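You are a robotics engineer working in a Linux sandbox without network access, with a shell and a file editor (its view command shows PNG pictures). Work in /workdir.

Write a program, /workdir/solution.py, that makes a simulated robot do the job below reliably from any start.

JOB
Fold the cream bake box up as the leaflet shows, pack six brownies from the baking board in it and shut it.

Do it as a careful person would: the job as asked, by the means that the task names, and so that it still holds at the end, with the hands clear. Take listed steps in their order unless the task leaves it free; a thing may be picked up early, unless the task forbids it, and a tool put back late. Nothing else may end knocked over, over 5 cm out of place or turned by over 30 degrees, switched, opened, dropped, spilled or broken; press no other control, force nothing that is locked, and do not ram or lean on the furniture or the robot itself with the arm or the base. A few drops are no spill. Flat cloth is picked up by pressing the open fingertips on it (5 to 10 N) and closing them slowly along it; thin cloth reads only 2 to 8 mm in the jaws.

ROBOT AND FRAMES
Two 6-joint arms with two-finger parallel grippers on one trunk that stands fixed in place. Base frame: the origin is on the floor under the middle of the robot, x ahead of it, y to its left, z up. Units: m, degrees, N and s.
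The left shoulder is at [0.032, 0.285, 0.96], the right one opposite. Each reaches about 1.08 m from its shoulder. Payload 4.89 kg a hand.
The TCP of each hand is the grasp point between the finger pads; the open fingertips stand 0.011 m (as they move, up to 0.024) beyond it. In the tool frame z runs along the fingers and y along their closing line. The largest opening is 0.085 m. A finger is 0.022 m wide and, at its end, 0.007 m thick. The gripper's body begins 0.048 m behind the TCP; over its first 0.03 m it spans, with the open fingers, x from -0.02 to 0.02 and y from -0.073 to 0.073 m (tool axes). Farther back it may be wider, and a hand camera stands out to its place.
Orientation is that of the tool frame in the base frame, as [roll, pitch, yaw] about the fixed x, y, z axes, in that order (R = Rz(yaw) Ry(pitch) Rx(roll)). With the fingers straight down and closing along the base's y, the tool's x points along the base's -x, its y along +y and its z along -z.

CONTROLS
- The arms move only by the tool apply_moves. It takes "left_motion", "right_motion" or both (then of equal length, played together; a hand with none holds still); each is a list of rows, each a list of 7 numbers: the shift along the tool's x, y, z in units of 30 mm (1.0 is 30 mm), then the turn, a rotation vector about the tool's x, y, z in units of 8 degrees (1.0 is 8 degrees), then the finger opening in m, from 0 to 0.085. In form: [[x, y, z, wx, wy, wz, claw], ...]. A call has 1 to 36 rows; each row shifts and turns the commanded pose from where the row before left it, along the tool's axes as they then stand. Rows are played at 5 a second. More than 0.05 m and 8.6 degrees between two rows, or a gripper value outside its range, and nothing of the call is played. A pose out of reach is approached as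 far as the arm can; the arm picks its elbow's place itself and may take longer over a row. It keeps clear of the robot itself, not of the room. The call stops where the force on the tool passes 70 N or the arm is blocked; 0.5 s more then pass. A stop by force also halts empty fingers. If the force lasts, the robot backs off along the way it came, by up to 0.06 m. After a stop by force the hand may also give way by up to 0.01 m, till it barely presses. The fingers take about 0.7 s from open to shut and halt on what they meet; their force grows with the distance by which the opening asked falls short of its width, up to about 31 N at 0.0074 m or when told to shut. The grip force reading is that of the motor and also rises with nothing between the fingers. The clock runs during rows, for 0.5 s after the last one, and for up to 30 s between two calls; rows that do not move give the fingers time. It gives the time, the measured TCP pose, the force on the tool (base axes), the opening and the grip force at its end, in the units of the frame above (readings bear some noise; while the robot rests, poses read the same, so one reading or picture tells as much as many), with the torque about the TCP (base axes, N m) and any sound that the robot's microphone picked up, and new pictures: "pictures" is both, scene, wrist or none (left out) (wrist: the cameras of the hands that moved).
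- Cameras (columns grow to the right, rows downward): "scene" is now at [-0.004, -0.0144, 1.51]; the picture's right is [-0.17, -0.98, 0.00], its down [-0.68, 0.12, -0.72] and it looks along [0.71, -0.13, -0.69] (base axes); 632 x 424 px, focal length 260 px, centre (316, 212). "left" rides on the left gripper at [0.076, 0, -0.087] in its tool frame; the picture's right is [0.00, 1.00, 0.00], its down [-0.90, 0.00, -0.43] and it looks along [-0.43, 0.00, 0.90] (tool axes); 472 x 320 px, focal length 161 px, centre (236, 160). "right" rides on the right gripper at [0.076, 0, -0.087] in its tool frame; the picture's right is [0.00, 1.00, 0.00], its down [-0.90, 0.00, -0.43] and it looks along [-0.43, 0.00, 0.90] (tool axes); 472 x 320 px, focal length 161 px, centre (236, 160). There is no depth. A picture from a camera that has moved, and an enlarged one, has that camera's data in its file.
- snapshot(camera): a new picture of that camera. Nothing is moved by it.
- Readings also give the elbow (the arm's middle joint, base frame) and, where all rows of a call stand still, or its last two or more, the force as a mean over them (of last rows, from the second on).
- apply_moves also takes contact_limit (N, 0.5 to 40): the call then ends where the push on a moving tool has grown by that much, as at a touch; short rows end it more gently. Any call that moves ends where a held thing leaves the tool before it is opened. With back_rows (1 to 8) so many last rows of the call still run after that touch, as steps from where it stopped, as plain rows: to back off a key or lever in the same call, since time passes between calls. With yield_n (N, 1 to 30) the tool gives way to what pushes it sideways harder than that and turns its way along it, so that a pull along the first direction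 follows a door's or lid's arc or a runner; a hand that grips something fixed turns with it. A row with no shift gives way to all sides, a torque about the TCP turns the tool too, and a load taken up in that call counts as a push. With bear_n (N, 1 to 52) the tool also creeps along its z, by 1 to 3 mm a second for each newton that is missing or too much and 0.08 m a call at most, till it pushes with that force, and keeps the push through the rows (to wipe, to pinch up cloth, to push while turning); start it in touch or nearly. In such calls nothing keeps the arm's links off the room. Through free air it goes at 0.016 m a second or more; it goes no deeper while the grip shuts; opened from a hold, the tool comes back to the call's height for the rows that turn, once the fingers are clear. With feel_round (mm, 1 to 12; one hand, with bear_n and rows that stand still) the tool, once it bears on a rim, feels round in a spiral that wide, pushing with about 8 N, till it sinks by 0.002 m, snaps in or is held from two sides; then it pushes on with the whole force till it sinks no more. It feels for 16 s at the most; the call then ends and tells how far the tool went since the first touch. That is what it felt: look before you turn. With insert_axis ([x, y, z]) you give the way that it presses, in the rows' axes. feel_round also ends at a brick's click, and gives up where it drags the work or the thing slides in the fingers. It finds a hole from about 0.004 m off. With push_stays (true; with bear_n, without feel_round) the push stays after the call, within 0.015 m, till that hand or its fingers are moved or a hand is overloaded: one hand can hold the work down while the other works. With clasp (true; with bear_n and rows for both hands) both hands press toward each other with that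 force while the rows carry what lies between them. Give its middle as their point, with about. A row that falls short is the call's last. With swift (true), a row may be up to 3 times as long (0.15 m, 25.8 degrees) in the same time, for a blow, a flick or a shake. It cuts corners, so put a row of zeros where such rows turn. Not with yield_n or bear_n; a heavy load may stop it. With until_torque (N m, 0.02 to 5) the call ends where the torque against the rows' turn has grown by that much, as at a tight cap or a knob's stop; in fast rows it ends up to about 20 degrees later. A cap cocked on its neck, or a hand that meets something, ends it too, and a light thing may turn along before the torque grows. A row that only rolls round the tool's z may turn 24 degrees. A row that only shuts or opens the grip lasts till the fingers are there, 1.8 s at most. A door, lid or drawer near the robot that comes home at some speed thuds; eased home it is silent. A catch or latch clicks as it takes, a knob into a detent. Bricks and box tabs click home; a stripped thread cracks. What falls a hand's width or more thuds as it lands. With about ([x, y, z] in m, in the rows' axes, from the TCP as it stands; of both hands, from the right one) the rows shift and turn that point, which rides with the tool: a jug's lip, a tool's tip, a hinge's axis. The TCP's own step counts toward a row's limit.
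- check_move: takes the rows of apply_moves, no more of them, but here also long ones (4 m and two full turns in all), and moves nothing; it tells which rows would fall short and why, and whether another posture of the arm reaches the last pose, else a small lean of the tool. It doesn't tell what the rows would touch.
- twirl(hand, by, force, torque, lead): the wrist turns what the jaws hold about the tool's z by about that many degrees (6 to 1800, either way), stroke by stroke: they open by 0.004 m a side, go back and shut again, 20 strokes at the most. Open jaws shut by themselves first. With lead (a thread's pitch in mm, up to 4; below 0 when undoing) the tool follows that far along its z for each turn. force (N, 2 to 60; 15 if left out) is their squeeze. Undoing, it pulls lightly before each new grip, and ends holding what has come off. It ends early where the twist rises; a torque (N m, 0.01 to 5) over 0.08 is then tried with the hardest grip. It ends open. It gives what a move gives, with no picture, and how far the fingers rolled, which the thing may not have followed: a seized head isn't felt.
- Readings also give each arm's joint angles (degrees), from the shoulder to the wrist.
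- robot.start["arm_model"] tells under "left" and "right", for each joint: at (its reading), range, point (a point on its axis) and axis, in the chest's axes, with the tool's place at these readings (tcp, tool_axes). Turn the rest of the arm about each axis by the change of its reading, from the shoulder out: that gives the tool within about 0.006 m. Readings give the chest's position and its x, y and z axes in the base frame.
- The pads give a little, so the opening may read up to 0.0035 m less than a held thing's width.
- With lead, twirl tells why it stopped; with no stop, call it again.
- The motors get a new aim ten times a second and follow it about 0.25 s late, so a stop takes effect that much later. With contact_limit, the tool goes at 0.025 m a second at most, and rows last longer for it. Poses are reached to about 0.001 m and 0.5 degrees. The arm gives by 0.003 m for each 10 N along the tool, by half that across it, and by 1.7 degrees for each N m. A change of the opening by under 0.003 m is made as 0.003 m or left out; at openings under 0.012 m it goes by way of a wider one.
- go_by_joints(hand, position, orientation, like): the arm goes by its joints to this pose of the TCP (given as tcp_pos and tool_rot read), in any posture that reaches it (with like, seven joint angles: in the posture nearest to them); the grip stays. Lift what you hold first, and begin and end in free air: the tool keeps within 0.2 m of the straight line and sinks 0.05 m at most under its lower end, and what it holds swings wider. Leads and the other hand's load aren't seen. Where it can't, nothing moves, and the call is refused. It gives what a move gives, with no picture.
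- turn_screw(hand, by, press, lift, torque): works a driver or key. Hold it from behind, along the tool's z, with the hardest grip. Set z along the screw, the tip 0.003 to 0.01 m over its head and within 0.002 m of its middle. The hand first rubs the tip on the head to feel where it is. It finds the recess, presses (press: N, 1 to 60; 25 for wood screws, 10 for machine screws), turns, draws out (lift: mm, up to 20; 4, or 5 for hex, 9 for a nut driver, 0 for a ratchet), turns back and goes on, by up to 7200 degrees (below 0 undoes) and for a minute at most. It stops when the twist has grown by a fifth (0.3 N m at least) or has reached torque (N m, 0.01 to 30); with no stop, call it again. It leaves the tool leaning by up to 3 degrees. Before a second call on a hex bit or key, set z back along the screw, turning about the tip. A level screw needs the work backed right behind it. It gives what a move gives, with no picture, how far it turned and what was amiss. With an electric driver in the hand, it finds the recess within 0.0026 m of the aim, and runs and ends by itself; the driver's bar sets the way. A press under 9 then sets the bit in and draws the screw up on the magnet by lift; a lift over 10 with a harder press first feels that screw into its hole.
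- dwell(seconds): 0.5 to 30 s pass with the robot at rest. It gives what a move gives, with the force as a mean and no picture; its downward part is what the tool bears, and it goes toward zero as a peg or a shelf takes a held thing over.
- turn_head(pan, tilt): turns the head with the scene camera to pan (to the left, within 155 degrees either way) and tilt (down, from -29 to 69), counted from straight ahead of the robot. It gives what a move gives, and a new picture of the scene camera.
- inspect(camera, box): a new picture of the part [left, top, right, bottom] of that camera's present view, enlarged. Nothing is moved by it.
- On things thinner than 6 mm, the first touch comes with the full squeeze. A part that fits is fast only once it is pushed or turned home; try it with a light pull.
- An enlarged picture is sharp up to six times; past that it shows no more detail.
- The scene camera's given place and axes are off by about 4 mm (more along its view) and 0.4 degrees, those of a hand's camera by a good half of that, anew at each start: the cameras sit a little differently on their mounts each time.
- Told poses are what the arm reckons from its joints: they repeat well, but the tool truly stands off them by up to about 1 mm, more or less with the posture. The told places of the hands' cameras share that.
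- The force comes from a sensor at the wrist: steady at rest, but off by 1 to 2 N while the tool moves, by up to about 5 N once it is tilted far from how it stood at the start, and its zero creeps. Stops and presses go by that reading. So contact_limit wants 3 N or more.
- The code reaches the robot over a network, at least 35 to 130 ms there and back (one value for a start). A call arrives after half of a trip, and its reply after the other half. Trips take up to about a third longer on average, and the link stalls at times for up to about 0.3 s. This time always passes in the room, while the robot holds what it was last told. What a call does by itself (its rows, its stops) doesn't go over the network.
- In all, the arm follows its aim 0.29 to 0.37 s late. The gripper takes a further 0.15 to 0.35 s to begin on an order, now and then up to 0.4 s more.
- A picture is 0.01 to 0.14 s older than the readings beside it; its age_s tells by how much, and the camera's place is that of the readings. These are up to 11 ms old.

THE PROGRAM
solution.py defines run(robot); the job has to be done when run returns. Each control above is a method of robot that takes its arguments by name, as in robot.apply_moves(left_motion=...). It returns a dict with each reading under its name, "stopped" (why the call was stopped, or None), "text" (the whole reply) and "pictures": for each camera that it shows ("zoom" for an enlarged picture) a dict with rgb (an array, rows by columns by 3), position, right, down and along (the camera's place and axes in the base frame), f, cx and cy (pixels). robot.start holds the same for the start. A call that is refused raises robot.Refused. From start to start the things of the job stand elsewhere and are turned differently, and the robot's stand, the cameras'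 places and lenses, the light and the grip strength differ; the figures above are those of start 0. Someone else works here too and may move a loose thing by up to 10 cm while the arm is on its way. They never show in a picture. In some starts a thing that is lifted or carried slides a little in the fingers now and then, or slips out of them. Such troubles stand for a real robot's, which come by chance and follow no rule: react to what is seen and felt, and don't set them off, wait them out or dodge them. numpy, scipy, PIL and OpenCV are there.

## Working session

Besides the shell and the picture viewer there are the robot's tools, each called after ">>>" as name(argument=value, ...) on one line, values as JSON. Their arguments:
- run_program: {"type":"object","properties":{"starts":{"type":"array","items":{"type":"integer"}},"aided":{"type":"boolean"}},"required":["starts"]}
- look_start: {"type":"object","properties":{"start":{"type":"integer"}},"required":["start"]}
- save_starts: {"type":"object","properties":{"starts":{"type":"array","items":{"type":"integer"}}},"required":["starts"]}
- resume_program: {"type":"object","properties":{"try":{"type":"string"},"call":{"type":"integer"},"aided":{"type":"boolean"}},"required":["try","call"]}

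Start 0 reads:
time_s: 0.0
left_tcp_pos: [0.6554, 0.1593, 1.0084]
left_tool_rot: [-180.0, 0.0, 180.0]
left_wrist_force: [0.0, 0.0, 0.0]
left_moment: [0.0, 0.0, 0.0]
left_finger_gap: 0.0852
left_grasp_force: 0.0
left_joint angles: [11.7, 21.8, 0.0, 83.6, 105.4, 90.0, 11.8]
left_elbow: [0.213, 0.381, 1.3551]
right_tcp_pos: [0.581, -0.4309, 1.0467]
right_tool_rot: [-180.0, 0.0, 180.0]
right_wrist_force: [0.0, 0.0, 0.0]
right_moment: [0.0, 0.0, 0.0]
right_finger_gap: 0.0852
right_grasp_force: 0.1
right_joint angles: [-16.1, 3.2, 0.0, 100.9, 104.1, 90.0, -16.1]
right_elbow: [0.0839, -0.4199, 1.3841]
chest position: [-0.0, -0.0, 0.96]
chest axes: [[1.0, 0.0, 0.0], [0.0, 1.0, 0.0], [0.0, 0.0, 1.0]]
head pan, tilt: [-10.0, 43.7]
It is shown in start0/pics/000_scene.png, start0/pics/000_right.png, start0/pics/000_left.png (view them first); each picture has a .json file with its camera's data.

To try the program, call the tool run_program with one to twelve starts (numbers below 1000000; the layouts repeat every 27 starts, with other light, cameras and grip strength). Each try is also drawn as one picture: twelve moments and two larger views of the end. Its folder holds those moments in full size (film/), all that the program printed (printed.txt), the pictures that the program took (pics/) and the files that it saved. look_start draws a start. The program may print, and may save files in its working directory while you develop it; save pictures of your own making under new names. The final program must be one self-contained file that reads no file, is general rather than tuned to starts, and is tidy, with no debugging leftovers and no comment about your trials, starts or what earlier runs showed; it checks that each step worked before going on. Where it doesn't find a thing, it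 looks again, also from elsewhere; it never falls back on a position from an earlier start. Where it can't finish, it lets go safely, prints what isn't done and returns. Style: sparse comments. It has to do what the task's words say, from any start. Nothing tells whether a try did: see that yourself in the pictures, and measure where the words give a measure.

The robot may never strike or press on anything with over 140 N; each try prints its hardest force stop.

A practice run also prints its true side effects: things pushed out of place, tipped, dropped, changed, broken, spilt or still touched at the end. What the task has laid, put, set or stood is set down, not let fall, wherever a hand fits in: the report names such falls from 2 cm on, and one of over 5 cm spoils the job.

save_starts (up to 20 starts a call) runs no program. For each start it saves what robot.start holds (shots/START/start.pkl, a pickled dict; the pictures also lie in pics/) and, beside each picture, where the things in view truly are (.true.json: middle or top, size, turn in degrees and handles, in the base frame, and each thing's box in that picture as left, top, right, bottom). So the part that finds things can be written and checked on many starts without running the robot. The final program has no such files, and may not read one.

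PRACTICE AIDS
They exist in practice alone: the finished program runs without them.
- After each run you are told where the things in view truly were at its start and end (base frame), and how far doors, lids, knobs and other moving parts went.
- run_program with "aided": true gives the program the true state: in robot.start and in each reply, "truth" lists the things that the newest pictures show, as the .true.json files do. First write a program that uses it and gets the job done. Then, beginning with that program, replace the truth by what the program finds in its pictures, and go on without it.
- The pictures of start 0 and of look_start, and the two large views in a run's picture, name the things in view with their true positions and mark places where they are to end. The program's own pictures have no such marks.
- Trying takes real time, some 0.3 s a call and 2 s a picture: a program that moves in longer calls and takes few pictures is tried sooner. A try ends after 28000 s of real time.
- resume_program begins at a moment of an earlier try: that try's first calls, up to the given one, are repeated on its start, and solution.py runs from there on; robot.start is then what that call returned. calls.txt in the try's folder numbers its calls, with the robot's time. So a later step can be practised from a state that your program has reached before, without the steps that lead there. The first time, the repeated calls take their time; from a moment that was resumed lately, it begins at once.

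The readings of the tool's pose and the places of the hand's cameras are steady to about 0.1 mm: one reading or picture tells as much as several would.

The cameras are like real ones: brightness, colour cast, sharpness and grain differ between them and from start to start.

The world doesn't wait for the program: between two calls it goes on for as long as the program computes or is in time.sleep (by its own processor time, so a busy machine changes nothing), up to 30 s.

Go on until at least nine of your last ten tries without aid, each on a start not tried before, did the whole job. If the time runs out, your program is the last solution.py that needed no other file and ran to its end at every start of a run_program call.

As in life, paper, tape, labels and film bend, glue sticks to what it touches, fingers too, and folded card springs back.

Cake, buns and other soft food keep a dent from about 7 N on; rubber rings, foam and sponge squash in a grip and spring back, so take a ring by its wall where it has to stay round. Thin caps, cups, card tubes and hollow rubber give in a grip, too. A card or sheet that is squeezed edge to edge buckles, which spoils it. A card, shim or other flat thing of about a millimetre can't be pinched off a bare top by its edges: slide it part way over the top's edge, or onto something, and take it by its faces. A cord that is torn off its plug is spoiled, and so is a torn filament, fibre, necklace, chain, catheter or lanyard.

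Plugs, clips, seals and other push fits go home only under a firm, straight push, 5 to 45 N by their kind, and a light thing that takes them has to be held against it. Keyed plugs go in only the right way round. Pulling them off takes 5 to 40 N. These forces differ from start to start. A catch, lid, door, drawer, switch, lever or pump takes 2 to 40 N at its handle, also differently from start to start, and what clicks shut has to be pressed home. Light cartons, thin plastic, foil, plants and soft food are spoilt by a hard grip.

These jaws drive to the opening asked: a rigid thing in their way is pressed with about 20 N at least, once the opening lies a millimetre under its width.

```bash
cd /workdir; ls -laR . | head -50; cat start0/pics/*.json; nproc; free -g; python3 -c "import cv2, scipy, numpy; print(cv2.__version__, scipy.__version__, numpy.__version__)"
```

```text
.:
total 16
drwxr-xr-x  4 agent agent 4096 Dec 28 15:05 .
drwxr-xr-x 22 root  root  4096 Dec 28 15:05 ..
drwxr-xr-x  2 agent agent 4096 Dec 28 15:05 pics
drwxr-xr-x  3 agent agent 4096 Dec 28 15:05 start0

./pics:
total 8
drwxr-xr-x 2 agent agent 4096 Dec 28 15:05 .
drwxr-xr-x 4 agent agent 4096 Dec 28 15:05 ..

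./start0:
total 12
drwxr-xr-x 3 agent agent 4096 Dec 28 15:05 .
drwxr-xr-x 4 agent agent 4096 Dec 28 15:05 ..
drwxr-xr-x 2 agent agent 4096 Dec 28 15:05 pics

./start0/pics:
total 988
drwxr-xr-x 2 agent agent   4096 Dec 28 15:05 .
drwxr-xr-x 3 agent agent   4096 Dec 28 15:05 ..
-rw-r--r-- 1 agent agent    196 Jan  1  1970 000_left.json
-rw-r--r-- 1 agent agent 269828 Jan  1  1970 000_left.png
-rw-r--r-- 1 agent agent    196 Jan  1  1970 000_right.json
-rw-r--r-- 1 agent agent 265801 Jan  1  1970 000_right.png
-rw-r--r-- 1 agent agent    195 Jan  1  1970 000_scene.json
-rw-r--r-- 1 agent agent 454169 Jan  1  1970 000_scene.png
{"position": [0.5802, 0.1613, 1.0954], "right": [0.0008, 1.0, 0.0002], "down": [0.9027, -0.0007, 0.4302], "along": [0.4302, -0.0001, -0.9027], "f": 161.2, "cx": 236.0, "cy": 160.0, "age_s": 0.086}{"position": [0.5055, -0.4315, 1.1332], "right": [0.0012, 1.0, 0.0011], "down": [0.9029, -0.0016, 0.4297], "along": [0.4297, 0.0005, -0.9029], "f": 161.2, "cx": 236.0, "cy": 160.0, "age_s": 0.092}{"position": [-0.004, -0.0144, 1.51], "right": [-0.1737, -0.9848, 0.0], "down": [-0.6805, 0.12, -0.7228], "along": [0.7118, -0.1255, -0.691], "f": 260.0, "cx": 316.0, "cy": 212.0, "age_s": 0.094}2
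               total        used        free      shared  buff/cache   available
Mem:               3           0           3           0           0           3
Swap:              0           0           0
4.12.0 1.16.1 2.3.5
```

View /workdir/start0/pics/000_scene.png

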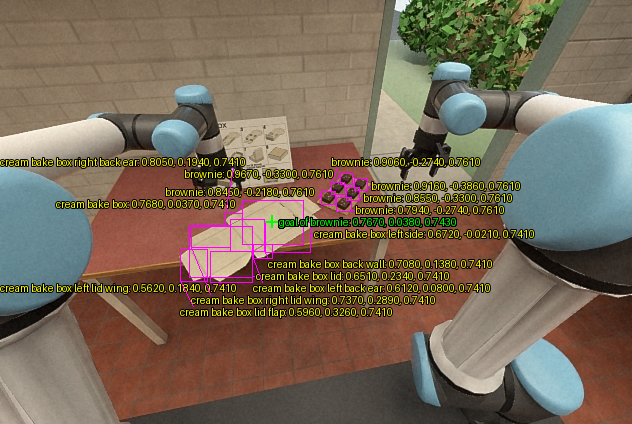

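View /workdir/start0/pics/000_right.png

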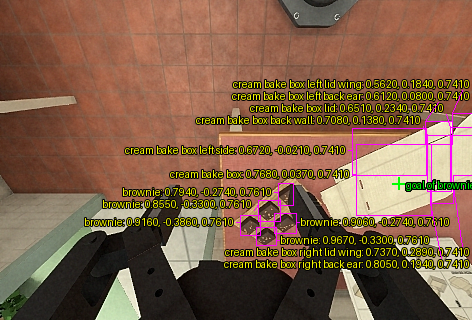

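View /workdir/start0/pics/000_left.png

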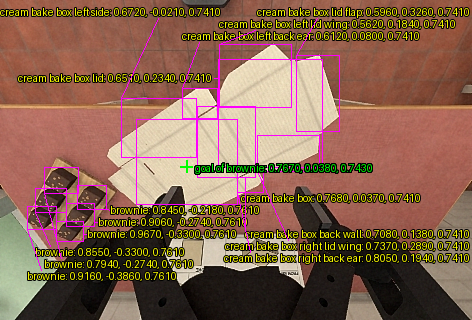

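>>> save_starts(starts=[0,1,2,3,4,5,6,7,8,9,10,11,12,13,14,15,16,17,18,19])

```text
shots/0: start.pkl, pics/000_scene.true.json, pics/000_right.true.json, pics/000_left.true.json
shots/1: start.pkl, pics/000_scene.true.json, pics/000_right.true.json, pics/000_left.true.json
shots/2: start.pkl, pics/000_scene.true.json, pics/000_right.true.json, pics/000_left.true.json
shots/3: start.pkl, pics/000_scene.true.json, pics/000_right.true.json, pics/000_left.true.json
shots/4: start.pkl, pics/000_scene.true.json, pics/000_right.true.json, pics/000_left.true.json
shots/5: start.pkl, pics/000_scene.true.json, pics/000_right.true.json, pics/000_left.true.json
shots/6: start.pkl, pics/000_scene.true.json, pics/000_right.true.json, pics/000_left.true.json
shots/7: start.pkl, pics/000_scene.true.json, pics/000_right.true.json, pics/000_left.true.json
shots/8: start.pkl, pics/000_scene.true.json, pics/000_right.true.json, pics/000_left.true.json
shots/9: start.pkl, pics/000_scene.true.json, pics/000_right.true.json, pics/000_left.true.json
shots/10: start.pkl, pics/000_scene.true.json, pics/000_right.true.json, pics/000_left.true.json
shots/11: start.pkl, pics/000_scene.true.json, pics/000_right.true.json, pics/000_left.true.json
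shots/12: start.pkl, pics/000_scene.true.json, pics/000_right.true.json, pics/000_left.true.json
shots/13: start.pkl, pics/000_scene.true.json, pics/000_right.true.json, pics/000_left.true.json
shots/14: start.pkl, pics/000_scene.true.json, pics/000_right.true.json, pics/000_left.true.json
shots/15: start.pkl, pics/000_scene.true.json, pics/000_right.true.json, pics/000_left.true.json
shots/16: start.pkl, pics/000_scene.true.json, pics/000_right.true.json, pics/000_left.true.json
shots/17: start.pkl, pics/000_scene.true.json, pics/000_right.true.json, pics/000_left.true.json
shots/18: start.pkl, pics/000_scene.true.json, pics/000_right.true.json, pics/000_left.true.json
shots/19: start.pkl, pics/000_scene.true.json, pics/000_right.true.json, pics/000_left.true.json
```

```bash
cd /workdir; ls; ls shots/0 shots/0/pics; cat shots/0/pics/*scene*.true.json
```

```text
pics
shots
start0
shots/0:
pics
start.pkl

shots/0/pics:
000_left.json
000_left.png
000_left.true.json
000_right.json
000_right.png
000_right.true.json
000_scene.json
000_scene.png
000_scene.true.json
{"time_s": 0.0, "things": [{"name": "cream bake box", "centre": [0.768, 0.037, 0.741], "size": [0.173, 0.183, 0.003], "yaw": 31.0, "tilt": 0, "foot_top_z": [0.74, 0.743], "box": [242, 200, 303, 244]}, {"name": "brownie", "centre": [0.967, -0.33, 0.761], "size": [0.043, 0.052, 0.023], "yaw": -132.0, "tilt": 0, "foot_top_z": [0.75, 0.773], "box": [340, 173, 352, 184]}, {"name": "cream bake box inside", "top": [0.767, 0.038, 0.743], "size": [0.146, 0.146], "yaw": 31.0}, {"name": "brownie", "centre": [0.855, -0.33, 0.761], "size": [0.043, 0.052, 0.023], "yaw": -134.0, "tilt": 0, "foot_top_z": [0.75, 0.773], "box": [346, 187, 359, 200]}, {"name": "brownie", "centre": [0.845, -0.218, 0.761], "size": [0.043, 0.052, 0.023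], "yaw": -132.0, "tilt": 0, "foot_top_z": [0.75, 0.773], "box": [321, 191, 335, 204]}, {"name": "brownie", "centre": [0.794, -0.274, 0.761], "size": [0.043, 0.052, 0.023], "yaw": -137.0, "tilt": 0, "foot_top_z": [0.75, 0.773], "box": [336, 197, 351, 211]}, {"name": "brownie", "centre": [0.906, -0.274, 0.761], "size": [0.043, 0.052, 0.023], "yaw": -132.0, "tilt": 0, "foot_top_z": [0.75, 0.773], "box": [331, 182, 344, 194]}, {"name": "brownie", "centre": [0.916, -0.386, 0.761], "size": [0.043, 0.052, 0.023], "yaw": -129.0, "tilt": 0, "foot_top_z": [0.75, 0.773], "box": [354, 178, 367, 190]}, {"name": "cream bake box back wall", "centre": [0.708, 0.138, 0.741], "moves": "turns", "axis": [0.86, 0.51, 0.0], "pivot": [0.721, 0.115, 0.741], "now": -0.0, "shut_open": [90.0, 0.0], "box": [230, 219, 264, 251]}, {"name": "cream bake box lid", "centre": [0.651, 0.234, 0.741], "moves": "turns", "axis": [0.86, 0.51, 0.0], "pivot": [0.695, 0.159, 0.741], "now": -0.0, "shut_open": [90.0, 0.0], "box": [189, 226, 252, 277]}, {"name": "cream bake box left back ear", "centre": [0.612, 0.08, 0.741], "handles": [[0.61, 0.104, 0.741]], "moves": "turns", "axis": [0.86, 0.51, 0.0], "pivot": [0.626, 0.055, 0.741], "now": 0.0, "shut_open": [90.0, 0.0], "box": [253, 244, 272, 258]}, {"name": "cream bake box left lid wing", "centre": [0.562, 0.184, 0.741], "handles": [[0.543, 0.187, 0.741]], "moves": "turns", "axis": [-0.51, 0.86, 0.0], "pivot": [0.58, 0.192, 0.741], "now": 0.0, "shut_open": [90.0, 0.0], "box": [210, 251, 252, 282]}, {"name": "cream bake box right lid wing", "centre": [0.737, 0.289, 0.741], "handles": [[0.744, 0.307, 0.741]], "moves": "turns", "axis": [0.51, -0.86, 0.0], "pivot": [0.721, 0.276, 0.741], "now": 0.0, "shut_open": [90.0, 0.0], "box": [191, 225, 230, 247]}, {"name": "cream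 bake box right back ear", "centre": [0.805, 0.194, 0.741], "handles": [[0.79, 0.211, 0.741]], "moves": "turns", "axis": [0.86, 0.51, 0.0], "pivot": [0.82, 0.17, 0.741], "now": 0.0, "shut_open": [90.0, 0.0], "box": [225, 213, 242, 226]}, {"name": "cream bake box lid flap", "centre": [0.596, 0.326, 0.741], "handles": [[0.589, 0.338, 0.741]], "moves": "turns", "axis": [0.86, 0.51, 0.0], "pivot": [0.607, 0.308, 0.741], "now": 0.0, "shut_open": [90.0, 0.0], "box": [180, 249, 207, 281]}, {"name": "cream bake box left side", "centre": [0.672, -0.021, 0.741], "moves": "turns", "axis": [-0.51, 0.86, 0.0], "pivot": [0.694, -0.008, 0.741], "now": 0.0, "shut_open": [90.0, 0.0], "box": [265, 222, 310, 252]}]}
```

```bash
cd /workdir; cat > show_truth.py <<'E'
import json,sys,glob
for s in sys.argv[1:]:
    seen={}
    for f in sorted(glob.glob(f'shots/{s}/pics/*.true.json')):
        for t in json.load(open(f))['things']:
            t=dict(t); t.pop('box',None)
            seen[json.dumps(t)]=t
    print('start',s)
    for t in sorted(seen.values(),key=lambda t:t['name']): print('  ',t)
E
python3 show_truth.py 0 1 2 3; python3 -c "
import pickle
d=pickle.load(open('shots/0/start.pkl','rb'))
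for k,v in d.items():
    if k!='pictures': print(k,':',v)
print({k:{a:(b.shape if hasattr(b,'shape') else b) for a,b in v.items()} for k,v in d['pictures'].items()})
"
```

```text
start 0
   {'name': 'brownie', 'centre': [0.967, -0.33, 0.761], 'size': [0.043, 0.052, 0.023], 'yaw': -132.0, 'tilt': 0, 'foot_top_z': [0.75, 0.773]}
   {'name': 'brownie', 'centre': [0.855, -0.33, 0.761], 'size': [0.043, 0.052, 0.023], 'yaw': -134.0, 'tilt': 0, 'foot_top_z': [0.75, 0.773]}
   {'name': 'brownie', 'centre': [0.845, -0.218, 0.761], 'size': [0.043, 0.052, 0.023], 'yaw': -132.0, 'tilt': 0, 'foot_top_z': [0.75, 0.773]}
   {'name': 'brownie', 'centre': [0.794, -0.274, 0.761], 'size': [0.043, 0.052, 0.023], 'yaw': -137.0, 'tilt': 0, 'foot_top_z': [0.75, 0.773]}
   {'name': 'brownie', 'centre': [0.906, -0.274, 0.761], 'size': [0.043, 0.052, 0.023], 'yaw': -132.0, 'tilt': 0, 'foot_top_z': [0.75, 0.773]}
   {'name': 'brownie', 'centre': [0.916, -0.386, 0.761], 'size': [0.043, 0.052, 0.023], 'yaw': -129.0, 'tilt': 0, 'foot_top_z': [0.75, 0.773]}
   {'name': 'cream bake box', 'centre': [0.768, 0.037, 0.741], 'size': [0.173, 0.183, 0.003], 'yaw': 31.0, 'tilt': 0, 'foot_top_z': [0.74, 0.743]}
   {'name': 'cream bake box back wall', 'centre': [0.708, 0.138, 0.741], 'moves': 'turns', 'axis': [0.86, 0.51, 0.0], 'pivot': [0.721, 0.115, 0.741], 'now': -0.0, 'shut_open': [90.0, 0.0]}
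   {'name': 'cream bake box inside', 'top': [0.767, 0.038, 0.743], 'size': [0.146, 0.146], 'yaw': 31.0}
   {'name': 'cream bake box left back ear', 'centre': [0.612, 0.08, 0.741], 'handles': [[0.61, 0.104, 0.741]], 'moves': 'turns', 'axis': [0.86, 0.51, 0.0], 'pivot': [0.626, 0.055, 0.741], 'now': 0.0, 'shut_open': [90.0, 0.0]}
   {'name': 'cream bake box left lid wing', 'centre': [0.562, 0.184, 0.741], 'handles': [[0.543, 0.187, 0.741]], 'moves': 'turns', 'axis': [-0.51, 0.86, 0.0], 'pivot': [0.58, 0.192, 0.741], 'now': 0.0, 'shut_open': [90.0, 0.0]}
   {'name': 'cream bake box left side', 'centre': [0.672, -0.021, 0.741], 'moves': 'turns', 'axis': [-0.51, 0.86, 0.0], 'pivot': [0.694, -0.008, 0.741], 'now': 0.0, 'shut_open': [90.0, 0.0]}
   {'name': 'cream bake box lid', 'centre': [0.651, 0.234, 0.741], 'moves': 'turns', 'axis': [0.86, 0.51, 0.0], 'pivot': [0.695, 0.159, 0.741], 'now': -0.0, 'shut_open': [90.0, 0.0]}
   {'name': 'cream bake box lid flap', 'centre': [0.596, 0.326, 0.741], 'handles': [[0.589, 0.338, 0.741]], 'moves': 'turns', 'axis': [0.86, 0.51, 0.0], 'pivot': [0.607, 0.308, 0.741], 'now': 0.0, 'shut_open': [90.0, 0.0]}
   {'name': 'cream bake box right back ear', 'centre': [0.805, 0.194, 0.741], 'handles': [[0.79, 0.211, 0.741]], 'moves': 'turns', 'axis': [0.86, 0.51, 0.0], 'pivot': [0.82, 0.17, 0.741], 'now': 0.0, 'shut_open': [90.0, 0.0]}
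   {'name': 'cream bake box right lid wing', 'centre': [0.737, 0.289, 0.741], 'handles': [[0.744, 0.307, 0.741]], 'moves': 'turns', 'axis': [0.51, -0.86, 0.0], 'pivot': [0.721, 0.276, 0.741], 'now': 0.0, 'shut_open': [90.0, 0.0]}
start 1
   {'name': 'brownie', 'centre': [0.87, -0.2, 0.761], 'size': [0.043, 0.052, 0.023], 'yaw': -120.0, 'tilt': 0, 'foot_top_z': [0.75, 0.773]}
   {'name': 'brownie', 'centre': [0.796, -0.161, 0.761], 'size': [0.043, 0.052, 0.023], 'yaw': -123.0, 'tilt': 0, 'foot_top_z': [0.75, 0.773]}
   {'name': 'brownie', 'centre': [0.832, -0.094, 0.761], 'size': [0.043, 0.052, 0.023], 'yaw': -118.0, 'tilt': 0, 'foot_top_z': [0.75, 0.773]}
   {'name': 'brownie', 'centre': [0.905, -0.133, 0.761], 'size': [0.043, 0.052, 0.023], 'yaw': -118.0, 'tilt': 0, 'foot_top_z': [0.75, 0.773]}
   {'name': 'brownie', 'centre': [0.943, -0.239, 0.761], 'size': [0.043, 0.052, 0.023], 'yaw': -115.0, 'tilt': 0, 'foot_top_z': [0.75, 0.773]}
   {'name': 'brownie', 'centre': [0.979, -0.172, 0.761], 'size': [0.043, 0.052, 0.023], 'yaw': -118.0, 'tilt': 0, 'foot_top_z': [0.75, 0.773]}
   {'name': 'cream bake box', 'centre': [0.807, 0.224, 0.741], 'size': [0.173, 0.183, 0.003], 'yaw': -10.0, 'tilt': 0, 'foot_top_z': [0.74, 0.743]}
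   {'name': 'cream bake box back wall', 'centre': [0.828, 0.339, 0.741], 'moves': 'turns', 'axis': [0.98, -0.18, 0.0], 'pivot': [0.823, 0.314, 0.741], 'now': -0.0, 'shut_open': [90.0, 0.0]}
   {'name': 'cream bake box front wall', 'centre': [0.785, 0.108, 0.741], 'moves': 'turns', 'axis': [-0.98, 0.18, 0.0], 'pivot': [0.79, 0.134, 0.741], 'now': -0.0, 'shut_open': [90.0, 0.0]}
   {'name': 'cream bake box inner wall', 'centre': [0.775, 0.052, 0.741], 'handles': [[0.772, 0.035, 0.741]], 'moves': 'turns', 'axis': [-0.98, 0.18, 0.0], 'pivot': [0.78, 0.077, 0.741], 'now': 0.0, 'shut_open': [90.0, 0.0]}
   {'name': 'cream bake box inside', 'top': [0.807, 0.225, 0.743], 'size': [0.146, 0.146], 'yaw': -10.0}
   {'name': 'cream bake box left back ear', 'centre': [0.718, 0.359, 0.741], 'handles': [[0.732, 0.379, 0.741]], 'moves': 'turns', 'axis': [0.98, -0.18, 0.0], 'pivot': [0.712, 0.331, 0.741], 'now': 0.0, 'shut_open': [90.0, 0.0]}
   {'name': 'cream bake box left front ear', 'centre': [0.675, 0.129, 0.741], 'handles': [[0.681, 0.104, 0.741]], 'moves': 'turns', 'axis': [-0.98, 0.18, 0.0], 'pivot': [0.68, 0.157, 0.741], 'now': -0.0, 'shut_open': [90.0, 0.0]}
   {'name': 'cream bake box left lid wing', 'centre': [0.749, 0.471, 0.741], 'handles': [[0.736, 0.485, 0.741]], 'moves': 'turns', 'axis': [0.18, 0.98, 0.0], 'pivot': [0.768, 0.464, 0.741], 'now': 0.0, 'shut_open': [90.0, 0.0]}
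   {'name': 'cream bake box left side', 'centre': [0.696, 0.244, 0.741], 'moves': 'turns', 'axis': [0.18, 0.98, 0.0], 'pivot': [0.722, 0.239, 0.741], 'now': 0.0, 'shut_open': [90.0, 0.0]}
   {'name': 'cream bake box wall top', 'centre': [0.78, 0.08, 0.741], 'moves': 'turns', 'axis': [-0.98, 0.18, 0.0], 'pivot': [0.781, 0.084, 0.741], 'now': -0.0, 'shut_open': [90.0, 0.0]}
start 2
   {'name': 'brownie', 'centre': [0.909, -0.24, 0.761], 'size': [0.043, 0.052, 0.023], 'yaw': 155.0, 'tilt': 0, 'foot_top_z': [0.75, 0.773]}
   {'name': 'brownie', 'centre': [0.874, -0.315, 0.761], 'size': [0.043, 0.052, 0.023], 'yaw': 155.0, 'tilt': 0, 'foot_top_z': [0.75, 0.773]}
   {'name': 'brownie', 'centre': [0.77, -0.359, 0.761], 'size': [0.043, 0.052, 0.023], 'yaw': 158.0, 'tilt': 0, 'foot_top_z': [0.75, 0.773]}
   {'name': 'brownie', 'centre': [0.839, -0.39, 0.761], 'size': [0.043, 0.052, 0.023], 'yaw': 155.0, 'tilt': 0, 'foot_top_z': [0.75, 0.773]}
   {'name': 'brownie', 'centre': [0.805, -0.283, 0.761], 'size': [0.043, 0.052, 0.023], 'yaw': 153.0, 'tilt': 0, 'foot_top_z': [0.75, 0.773]}
   {'name': 'brownie', 'centre': [0.839, -0.208, 0.761], 'size': [0.043, 0.052, 0.023], 'yaw': 151.0, 'tilt': 0, 'foot_top_z': [0.75, 0.773]}
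   {'name': 'cream bake box', 'centre': [0.767, 0.048, 0.741], 'size': [0.173, 0.183, 0.003], 'yaw': -14.0, 'tilt': 0, 'foot_top_z': [0.74, 0.743]}
   {'name': 'cream bake box back wall', 'centre': [0.796, 0.162, 0.741], 'moves': 'turns', 'axis': [0.97, -0.24, 0.0], 'pivot': [0.79, 0.137, 0.741], 'now': -0.0, 'shut_open': [90.0, 0.0]}
   {'name': 'cream bake box front wall', 'centre': [0.739, -0.065, 0.741], 'moves': 'turns', 'axis': [-0.97, 0.24, 0.0], 'pivot': [0.745, -0.041, 0.741], 'now': -0.0, 'shut_open': [90.0, 0.0]}
   {'name': 'cream bake box inside', 'top': [0.768, 0.05, 0.743], 'size': [0.146, 0.146], 'yaw': -14.0}
   {'name': 'cream bake box left back ear', 'centre': [0.687, 0.189, 0.741], 'handles': [[0.702, 0.208, 0.741]], 'moves': 'turns', 'axis': [0.97, -0.24, 0.0], 'pivot': [0.679, 0.161, 0.741], 'now': 0.0, 'shut_open': [90.0, 0.0]}
   {'name': 'cream bake box left front ear', 'centre': [0.63, -0.039, 0.741], 'handles': [[0.635, -0.063, 0.741]], 'moves': 'turns', 'axis': [-0.97, 0.24, 0.0], 'pivot': [0.637, -0.01, 0.741], 'now': -0.0, 'shut_open': [90.0, 0.0]}
   {'name': 'cream bake box left lid wing', 'centre': [0.725, 0.299, 0.741], 'handles': [[0.713, 0.314, 0.741]], 'moves': 'turns', 'axis': [0.24, 0.97, 0.0], 'pivot': [0.743, 0.291, 0.741], 'now': 0.0, 'shut_open': [90.0, 0.0]}
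   {'name': 'cream bake box left side', 'centre': [0.659, 0.075, 0.741], 'moves': 'turns', 'axis': [0.24, 0.97, 0.0], 'pivot': [0.683, 0.069, 0.741], 'now': 0.0, 'shut_open': [90.0, 0.0]}
   {'name': 'cream bake box lid', 'centre': [0.823, 0.271, 0.741], 'moves': 'turns', 'axis': [0.97, -0.24, 0.0], 'pivot': [0.802, 0.187, 0.741], 'now': 0.0, 'shut_open': [90.0, 0.0]}
   {'name': 'cream bake box wall top', 'centre': [0.732, -0.093, 0.741], 'moves': 'turns', 'axis': [-0.97, 0.24, 0.0], 'pivot': [0.733, -0.09, 0.741], 'now': -0.0, 'shut_open': [90.0, 0.0]}
start 3
   {'name': 'baking board', 'centre': [0.749, -0.163, 0.745], 'size': [0.15, 0.25, 0.01], 'yaw': -168.0, 'tilt': 0, 'foot_top_z': [0.74, 0.75]}
   {'name': 'brownie', 'centre': [0.729, -0.252, 0.761], 'size': [0.043, 0.052, 0.023], 'yaw': -165.0, 'tilt': 0, 'foot_top_z': [0.75, 0.773]}
   {'name': 'brownie', 'centre': [0.77, -0.074, 0.761], 'size': [0.043, 0.052, 0.023], 'yaw': -168.0, 'tilt': 0, 'foot_top_z': [0.75, 0.773]}
   {'name': 'brownie', 'centre': [0.803, -0.237, 0.761], 'size': [0.043, 0.052, 0.023], 'yaw': -168.0, 'tilt': 0, 'foot_top_z': [0.75, 0.773]}
   {'name': 'brownie', 'centre': [0.712, -0.171, 0.761], 'size': [0.043, 0.052, 0.023], 'yaw': -170.0, 'tilt': 0, 'foot_top_z': [0.75, 0.773]}
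   {'name': 'brownie', 'centre': [0.695, -0.09, 0.761], 'size': [0.043, 0.052, 0.023], 'yaw': -173.0, 'tilt': 0, 'foot_top_z': [0.75, 0.773]}
   {'name': 'brownie', 'centre': [0.786, -0.155, 0.761], 'size': [0.043, 0.052, 0.023], 'yaw': -168.0, 'tilt': 0, 'foot_top_z': [0.75, 0.773]}
   {'name': 'cream bake box', 'centre': [0.786, 0.222, 0.741], 'size': [0.173, 0.183, 0.003], 'yaw': 18.0, 'tilt': 0, 'foot_top_z': [0.74, 0.743]}
   {'name': 'cream bake box back wall', 'centre': [0.749, 0.334, 0.741], 'moves': 'turns', 'axis': [0.95, 0.31, 0.0], 'pivot': [0.757, 0.309, 0.741], 'now': -0.0, 'shut_open': [90.0, 0.0]}
   {'name': 'cream bake box front wall', 'centre': [0.823, 0.111, 0.741], 'moves': 'turns', 'axis': [-0.95, -0.31, 0.0], 'pivot': [0.815, 0.135, 0.741], 'now': -0.0, 'shut_open': [90.0, 0.0]}
   {'name': 'cream bake box inside', 'top': [0.785, 0.224, 0.743], 'size': [0.146, 0.146], 'yaw': 18.0}
   {'name': 'cream bake box left back ear', 'centre': [0.643, 0.298, 0.741], 'handles': [[0.646, 0.322, 0.741]], 'moves': 'turns', 'axis': [0.95, 0.31, 0.0], 'pivot': [0.651, 0.271, 0.741], 'now': 0.0, 'shut_open': [90.0, 0.0]}
   {'name': 'cream bake box left front ear', 'centre': [0.716, 0.076, 0.741], 'handles': [[0.733, 0.057, 0.741]], 'moves': 'turns', 'axis': [-0.95, -0.31, 0.0], 'pivot': [0.706, 0.103, 0.741], 'now': -0.0, 'shut_open': [90.0, 0.0]}
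   {'name': 'cream bake box left lid wing', 'centre': [0.616, 0.411, 0.741], 'handles': [[0.598, 0.418, 0.741]], 'moves': 'turns', 'axis': [-0.31, 0.95, 0.0], 'pivot': [0.636, 0.414, 0.741], 'now': 0.0, 'shut_open': [90.0, 0.0]}
   {'name': 'cream bake box left side', 'centre': [0.679, 0.187, 0.741], 'moves': 'turns', 'axis': [-0.31, 0.95, 0.0], 'pivot': [0.704, 0.195, 0.741], 'now': 0.0, 'shut_open': [90.0, 0.0]}
   {'name': 'cream bake box wall top', 'centre': [0.832, 0.083, 0.741], 'moves': 'turns', 'axis': [-0.95, -0.31, 0.0], 'pivot': [0.831, 0.087, 0.741], 'now': -0.0, 'shut_open': [90.0, 0.0]}
stopped : None
text : time_s: 0.0
left_tcp_pos: [0.6554, 0.1593, 1.0084]
left_tool_rot: [-180.0, 0.0, 180.0]
left_wrist_force: [0.0, 0.0, 0.0]
left_moment: [0.0, 0.0, 0.0]
left_finger_gap: 0.0852
left_grasp_force: 0.0
left_joint angles: [11.7, 21.8, 0.0, 83.6, 105.4, 90.0, 11.8]
left_elbow: [0.213, 0.381, 1.3551]
right_tcp_pos: [0.581, -0.4309, 1.0467]
right_tool_rot: [-180.0, 0.0, 180.0]
right_wrist_force: [0.0, 0.0, 0.0]
right_moment: [0.0, 0.0, 0.0]
right_finger_gap: 0.0852
right_grasp_force: 0.1
right_joint angles: [-16.1, 3.2, 0.0, 100.9, 104.1, 90.0, -16.1]
right_elbow: [0.0839, -0.4199, 1.3841]
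chest position: [-0.0, -0.0, 0.96]
chest axes: [[1.0, 0.0, 0.0], [0.0, 1.0, 0.0], [0.0, 0.0, 1.0]]
head pan, tilt: [-10.0, 43.7]
time_s : 0.0
left_tcp_pos : [0.6554, 0.1593, 1.0084]
left_tool_rot : [-180.0, 0.0, 180.0]
left_wrist_force : [0.0, 0.0, 0.0]
left_moment : [0.0, 0.0, 0.0]
left_finger_gap : 0.0852
left_grasp_force : 0.0
left_joint angles : [11.7, 21.8, 0.0, 83.6, 105.4, 90.0, 11.8]
left_elbow : [0.213, 0.381, 1.3551]
right_tcp_pos : [0.581, -0.4309, 1.0467]
right_tool_rot : [-180.0, 0.0, 180.0]
right_wrist_force : [0.0, 0.0, 0.0]
right_moment : [0.0, 0.0, 0.0]
right_finger_gap : 0.0852
right_grasp_force : 0.1
right_joint angles : [-16.1, 3.2, 0.0, 100.9, 104.1, 90.0, -16.1]
right_elbow : [0.0839, -0.4199, 1.3841]
chest position : [-0.0, -0.0, 0.96]
chest axes : [[1.0, 0.0, 0.0], [0.0, 1.0, 0.0], [0.0, 0.0, 1.0]]
head pan, tilt : [-10.0, 43.7]
arm_model : {'left': {'at': [11.74, 21.83, 0.0, 83.58, 105.44, 89.98, 11.76], 'range': [[-170.0, 170.0], [-95.0, 112.0], [0.0, 0.0], [2.0, 164.0], [-66.0, 273.0], [-170.0, 170.0], [-175.0, 175.0]], 'point': [[0.06, 0.42, 0.0], [0.0319, 0.2849, 0.0], [0.0319, 0.2849, 0.0], [0.2133, 0.381, 0.3945], [0.5833, 0.3041, 0.2903], [0.5575, 0.1797, 0.2903], [0.6554, 0.1594, 0.1904]], 'axis': [[0.0, 0.0, -1.0], [0.2035, 0.9791, 0.0], [0.0, 0.0, 0.0], [0.2035, 0.9791, 0.0], [-0.2035, -0.9791, 0.0], [0.9791, -0.2035, 0.0004], [-0.0004, 0.0004, 1.0]], 'slides': [False, False, False, False, False, False, False], 'tcp': [0.6555, 0.1593, 0.0483], 'tool_axes': [[-1.0, -0.0003, -0.0004], [-0.0003, 1.0, -0.0004], [0.0004, -0.0004, -1.0]]}, 'right': {'at': [-16.12, 3.16, 0.0, 100.94, 104.07, 90.0, -16.1], 'range': [[-170.0, 170.0], [-95.0, 112.0], [0.0, 0.0], [2.0, 164.0], [-66.0, 273.0], [-170.0, 170.0], [-175.0, 175.0]], 'point': [[0.06, -0.42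, 0.0], [0.0983, -0.2874, 0.0], [0.0983, -0.2874, 0.0], [0.0844, -0.4198, 0.4244], [0.4497, -0.5253, 0.3289], [0.4849, -0.4033, 0.3289], [0.581, -0.4311, 0.2289]], 'axis': [[0.0, 0.0, 1.0], [0.2776, 0.9607, 0.0], [0.0, 0.0, 0.0], [0.2776, 0.9607, 0.0], [-0.2776, -0.9607, 0.0], [-0.9607, 0.2776, 0.0004], [-0.0003, 0.0002, -1.0]], 'slides': [False, False, False, False, False, False, False], 'tcp': [0.5809, -0.431, 0.0868], 'tool_axes': [[-1.0, 0.0003, 0.0003], [0.0003, 1.0, 0.0002], [-0.0003, 0.0002, -1.0]]}}
{'scene': {'position': (3,), 'right': (3,), 'down': (3,), 'along': (3,), 'f': 260.0, 'cx': 316.0, 'cy': 212.0, 'age_s': 0.094, 'rgb': (424, 632, 3)}, 'right': {'position': (3,), 'right': (3,), 'down': (3,), 'along': (3,), 'f': 161.2, 'cx': 236.0, 'cy': 160.0, 'age_s': 0.092, 'rgb': (320, 472, 3)}, 'left': {'position': (3,), 'right': (3,), 'down': (3,), 'along': (3,), 'f': 161.2, 'cx': 236.0, 'cy': 160.0, 'age_s': 0.086, 'rgb': (320, 472, 3)}}
```

>>> save_starts(starts=[20,21,22,23,24,25,26])

```text
shots/20: start.pkl, pics/000_scene.true.json, pics/000_right.true.json, pics/000_left.true.json
shots/21: start.pkl, pics/000_scene.true.json, pics/000_right.true.json, pics/000_left.true.json
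shots/22: start.pkl, pics/000_scene.true.json, pics/000_right.true.json, pics/000_left.true.json
shots/23: start.pkl, pics/000_scene.true.json, pics/000_right.true.json, pics/000_left.true.json
shots/24: start.pkl, pics/000_scene.true.json, pics/000_right.true.json, pics/000_left.true.json
shots/25: start.pkl, pics/000_scene.true.json, pics/000_right.true.json, pics/000_left.true.json
shots/26: start.pkl, pics/000_scene.true.json, pics/000_right.true.json, pics/000_left.true.json
```

```bash
cd /workdir; cat > summ.py <<'E'
import json,sys,glob,pickle,numpy as np
for s in range(27):
    seen={}
    for f in sorted(glob.glob(f'shots/{s}/pics/*.true.json')):
        for t in json.load(open(f))['things']:
            t=dict(t); t.pop('box',None)
            seen[json.dumps(t)]=t
    T=list(seen.values())
    d=pickle.load(open(f'shots/{s}/start.pkl','rb'))
    b=[t for t in T if t['name']=='cream bake box']
    br=[t for t in T if t['name']=='brownie']
    o=[(t['name'],t.get('centre'),t.get('size'),t.get('yaw')) for t in T if not t['name'].startswith('cream') and t['name']!='brownie']
    print(s,[(t['centre'],t['size'],t['yaw']) for t in b],len(br),np.mean([t['centre'] for t in br],0).round(3) if br else None,br[0]['yaw'] if br else None,br[0]['size'] if br else None,o,d['chest position'],d['left_tcp_pos'],d['right_tcp_pos'],d['head pan, tilt'])
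E
python3 summ.py
python3 - <<'E'
from PIL import Image
W=Image.new('RGB',(632*3,424*3))
for i in range(9):
    W.paste(Image.open(f'/workdir/shots/{i}/pics/000_scene.png'),(632*(i%3),424*(i//3)))
W.save('/workdir/pics/m0.png')
E
```

```text
0 [([0.768, 0.037, 0.741], [0.173, 0.183, 0.003], 31.0)] 6 [ 0.881 -0.302  0.761] -132.0 [0.043, 0.052, 0.023] [] [-0.0, -0.0, 0.96] [0.6554, 0.1593, 1.0084] [0.581, -0.4309, 1.0467] [-10.0, 43.7]
1 [([0.807, 0.224, 0.741], [0.173, 0.183, 0.003], -10.0)] 6 [ 0.887 -0.166  0.761] -120.0 [0.043, 0.052, 0.023] [] [0.0, 0.0, 0.9598] [0.6507, 0.257, 1.0481] [0.5499, -0.3326, 1.0106] [-0.8, 41.3]
2 [([0.767, 0.048, 0.741], [0.173, 0.183, 0.003], -14.0)] 6 [ 0.839 -0.299  0.761] 155.0 [0.043, 0.052, 0.023] [] [-0.0, -0.0002, 0.9599] [0.6303, 0.1426, 1.0055] [0.5596, -0.3698, 1.0419] [-6.6, 43.4]
3 [([0.786, 0.222, 0.741], [0.173, 0.183, 0.003], 18.0)] 6 [ 0.749 -0.163  0.761] -165.0 [0.043, 0.052, 0.023] [('baking board', [0.749, -0.163, 0.745], [0.15, 0.25, 0.01], -168.0)] [0.0, 0.0, 0.9601] [0.6103, 0.1937, 1.0606] [0.6944, -0.387, 1.0589] [-1.2, 44.1]
4 [([0.842, 0.088, 0.741], [0.173, 0.183, 0.003], 6.0)] 6 [ 0.886 -0.278  0.761] 26.0 [0.043, 0.052, 0.023] [('baking board', [0.885, -0.278, 0.745], [0.15, 0.25, 0.01], 26.0)] [0.0001, -0.0002, 0.9599] [0.642, 0.1761, 1.0356] [0.5691, -0.3757, 0.9986] [-7.3, 41.9]
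5 [([0.763, 0.232, 0.741], [0.173, 0.183, 0.003], -10.0)] 6 [ 0.915 -0.213  0.761] -9.0 [0.043, 0.052, 0.023] [('baking board', [0.915, -0.213, 0.745], [0.15, 0.25, 0.01], -9.0)] [-0.0, -0.0, 0.9599] [0.5401, 0.1498, 1.0683] [0.6781, -0.4329, 0.9859] [-1.0, 43.5]
6 [([0.867, 0.177, 0.741], [0.173, 0.183, 0.003], 14.0)] 6 [ 0.788 -0.208  0.761] -71.0 [0.043, 0.052, 0.023] [('baking board', [0.788, -0.208, 0.745], [0.15, 0.25, 0.01], -74.0)] [-0.0001, -0.0002, 0.9599] [0.5615, 0.22, 1.0104] [0.6269, -0.3286, 1.0782] [-6.5, 38.2]
7 [([0.791, 0.055, 0.741], [0.173, 0.183, 0.003], -22.0)] 6 [ 0.869 -0.233  0.761] 100.0 [0.043, 0.052, 0.023] [('baking board', [0.869, -0.233, 0.745], [0.15, 0.25, 0.01], 97.0)] [0.0, 0.0002, 0.9602] [0.5924, 0.077, 1.0723] [0.6551, -0.445, 1.0247] [-1.8, 43.0]
8 [([0.803, 0.248, 0.741], [0.173, 0.183, 0.003], -30.0)] 6 [ 0.814 -0.2    0.761] -172.0 [0.043, 0.052, 0.023] [('baking board', [0.814, -0.2, 0.745], [0.15, 0.25, 0.01], -172.0)] [0.0, -0.0001, 0.9602] [0.557, 0.2567, 1.0621] [0.5541, -0.3162, 1.0002] [-0.9, 44.9]
9 [([0.809, 0.053, 0.741], [0.173, 0.183, 0.003], -20.0)] 6 [ 0.86  -0.338  0.761] 115.0 [0.043, 0.052, 0.023] [('baking board', [0.86, -0.339, 0.745], [0.15, 0.25, 0.01], 115.0)] [-0.0002, -0.0001, 0.9599] [0.6148, 0.0734, 1.0186] [0.6704, -0.4231, 0.9931] [-6.0, 41.3]
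10 [([0.778, 0.179, 0.741], [0.173, 0.183, 0.003], -2.0)] 6 [ 0.925 -0.194  0.761] -10.0 [0.043, 0.052, 0.023] [] [-0.0, 0.0001, 0.9602] [0.584, 0.2591, 1.0022] [0.661, -0.3529, 1.0362] [13.5, 35.5]
11 [([0.832, 0.23, 0.741], [0.173, 0.183, 0.003], 20.0)] 6 [ 0.788 -0.14   0.761] -25.0 [0.043, 0.052, 0.023] [('baking board', [0.788, -0.141, 0.745], [0.15, 0.25, 0.01], -25.0)] [-0.0001, 0.0001, 0.96] [0.6328, 0.3288, 1.0074] [0.5851, -0.2744, 0.977] [-0.7, 42.6]
12 [([0.865, 0.316, 0.741], [0.173, 0.183, 0.003], 24.0)] 6 [ 0.807 -0.117  0.761] -38.0 [0.043, 0.052, 0.023] [('baking board', [0.807, -0.117, 0.745], [0.15, 0.25, 0.01], -41.0)] [0.0001, 0.0001, 0.96] [0.5718, 0.2623, 0.9968] [0.5304, -0.1809, 1.0502] [7.9, 42.6]
13 [([0.785, 0.199, 0.741], [0.173, 0.183, 0.003], -15.0)] 6 [ 0.809 -0.122  0.761] -48.0 [0.043, 0.052, 0.023] [] [-0.0, -0.0002, 0.9601] [0.6671, 0.3173, 1.014] [0.5433, -0.3228, 1.0567] [2.2, 43.0]
14 [([0.835, 0.19, 0.741], [0.173, 0.183, 0.003], -34.0)] 6 [ 0.585 -0.083  0.761] 171.0 [0.043, 0.052, 0.023] [('baking board', [0.585, -0.083, 0.745], [0.15, 0.25, 0.01], 176.0)] [0.0, -0.0001, 0.96] [0.6289, 0.315, 0.9884] [0.6601, -0.2377, 1.0386] [5.7, 47.5]
15 [([0.799, 0.138, 0.741], [0.173, 0.183, 0.003], 4.0)] 6 [ 0.939 -0.256  0.761] 106.0 [0.043, 0.052, 0.023] [] [0.0001, 0.0, 0.9601] [0.6209, 0.1188, 0.9788] [0.5002, -0.2537, 1.0804] [-6.4, 42.0]
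16 [([0.862, 0.22, 0.741], [0.173, 0.183, 0.003], 22.0)] 6 [ 0.835 -0.158  0.761] 159.0 [0.043, 0.052, 0.023] [] [-0.0001, -0.0, 0.9598] [0.6613, 0.2778, 1.0213] [0.5639, -0.2984, 1.027] [0.0, 37.7]
17 [([0.821, 0.234, 0.741], [0.173, 0.183, 0.003], 14.0)] 6 [ 0.874 -0.131  0.761] 113.0 [0.043, 0.052, 0.023] [] [0.0001, -0.0001, 0.96] [0.6295, 0.2095, 0.9994] [0.6084, -0.3054, 1.0233] [2.4, 42.2]
18 [([0.849, 0.12, 0.741], [0.173, 0.183, 0.003], 19.0)] 6 [ 0.8   -0.207  0.761] 66.0 [0.043, 0.052, 0.023] [('baking board', [0.8, -0.207, 0.745], [0.15, 0.25, 0.01], 63.0)] [-0.0001, 0.0001, 0.9599] [0.5495, 0.1101, 1.0465] [0.544, -0.2866, 1.0271] [9.3, 35.5]
19 [([0.783, 0.102, 0.741], [0.173, 0.183, 0.003], -32.0)] 6 [ 0.82  -0.287  0.761] -15.0 [0.043, 0.052, 0.023] [] [-0.0, 0.0001, 0.9601] [0.5375, 0.159, 1.0772] [0.3484, -0.6743, 1.0049] [-8.5, 44.8]
20 [([0.795, 0.206, 0.741], [0.173, 0.183, 0.003], -11.0)] 6 [ 0.825 -0.147  0.761] -45.0 [0.043, 0.052, 0.023] [] [-0.0, 0.0001, 0.96] [0.7029, 0.3175, 0.9733] [0.706, -0.293, 1.0264] [5.0, 44.5]
21 [([0.841, 0.202, 0.741], [0.173, 0.183, 0.003], 15.0)] 6 [ 0.828 -0.207  0.761] -87.0 [0.043, 0.052, 0.023] [('baking board', [0.828, -0.207, 0.745], [0.15, 0.25, 0.01], -85.0)] [0.0001, -0.0, 0.96] [0.546, 0.127, 1.0041] [0.5358, -0.3485, 1.0387] [6.3, 44.9]
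22 [([0.864, 0.19, 0.741], [0.173, 0.183, 0.003], 8.0)] 6 [ 0.817 -0.248  0.761] 162.0 [0.043, 0.052, 0.023] [('baking board', [0.818, -0.248, 0.745], [0.15, 0.25, 0.01], 159.0)] [-0.0001, -0.0001, 0.96] [0.5516, 0.1002, 1.0244] [0.6299, -0.4133, 1.0043] [-6.1, 44.0]
23 [([0.838, 0.167, 0.741], [0.173, 0.183, 0.003], 7.0)] 6 [ 0.832 -0.257  0.761] 145.0 [0.043, 0.052, 0.023] [('baking board', [0.832, -0.257, 0.745], [0.15, 0.25, 0.01], 145.0)] [0.0, 0.0001, 0.9602] [0.611, 0.1444, 0.9781] [0.6791, -0.4028, 1.0509] [-3.6, 41.5]
24 [([0.845, 0.084, 0.741], [0.173, 0.183, 0.003], -10.0)] 6 [ 0.869 -0.347  0.761] -24.0 [0.043, 0.052, 0.023] [('baking board', [0.869, -0.347, 0.745], [0.15, 0.25, 0.01], -25.0)] [0.0001, 0.0001, 0.9599] [0.5564, 0.067, 1.0645] [0.5217, -0.3547, 0.9728] [-9.0, 41.0]
25 [([0.807, 0.108, 0.741], [0.173, 0.183, 0.003], 15.0)] 6 [ 0.902 -0.244  0.761] -23.0 [0.043, 0.052, 0.023] [('baking board', [0.902, -0.244, 0.745], [0.15, 0.25, 0.01], -23.0)] [0.0, -0.0001, 0.96] [0.5464, 0.1238, 1.0019] [0.6309, -0.4134, 1.0029] [-11.8, 43.4]
26 [([0.813, 0.204, 0.741], [0.173, 0.183, 0.003], 25.0)] 6 [ 0.833 -0.089  0.761] -94.0 [0.043, 0.052, 0.023] [] [-0.0002, -0.0001, 0.96] [0.6638, 0.3028, 0.9738] [0.5457, -0.2897, 0.9871] [4.5, 41.3]
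```

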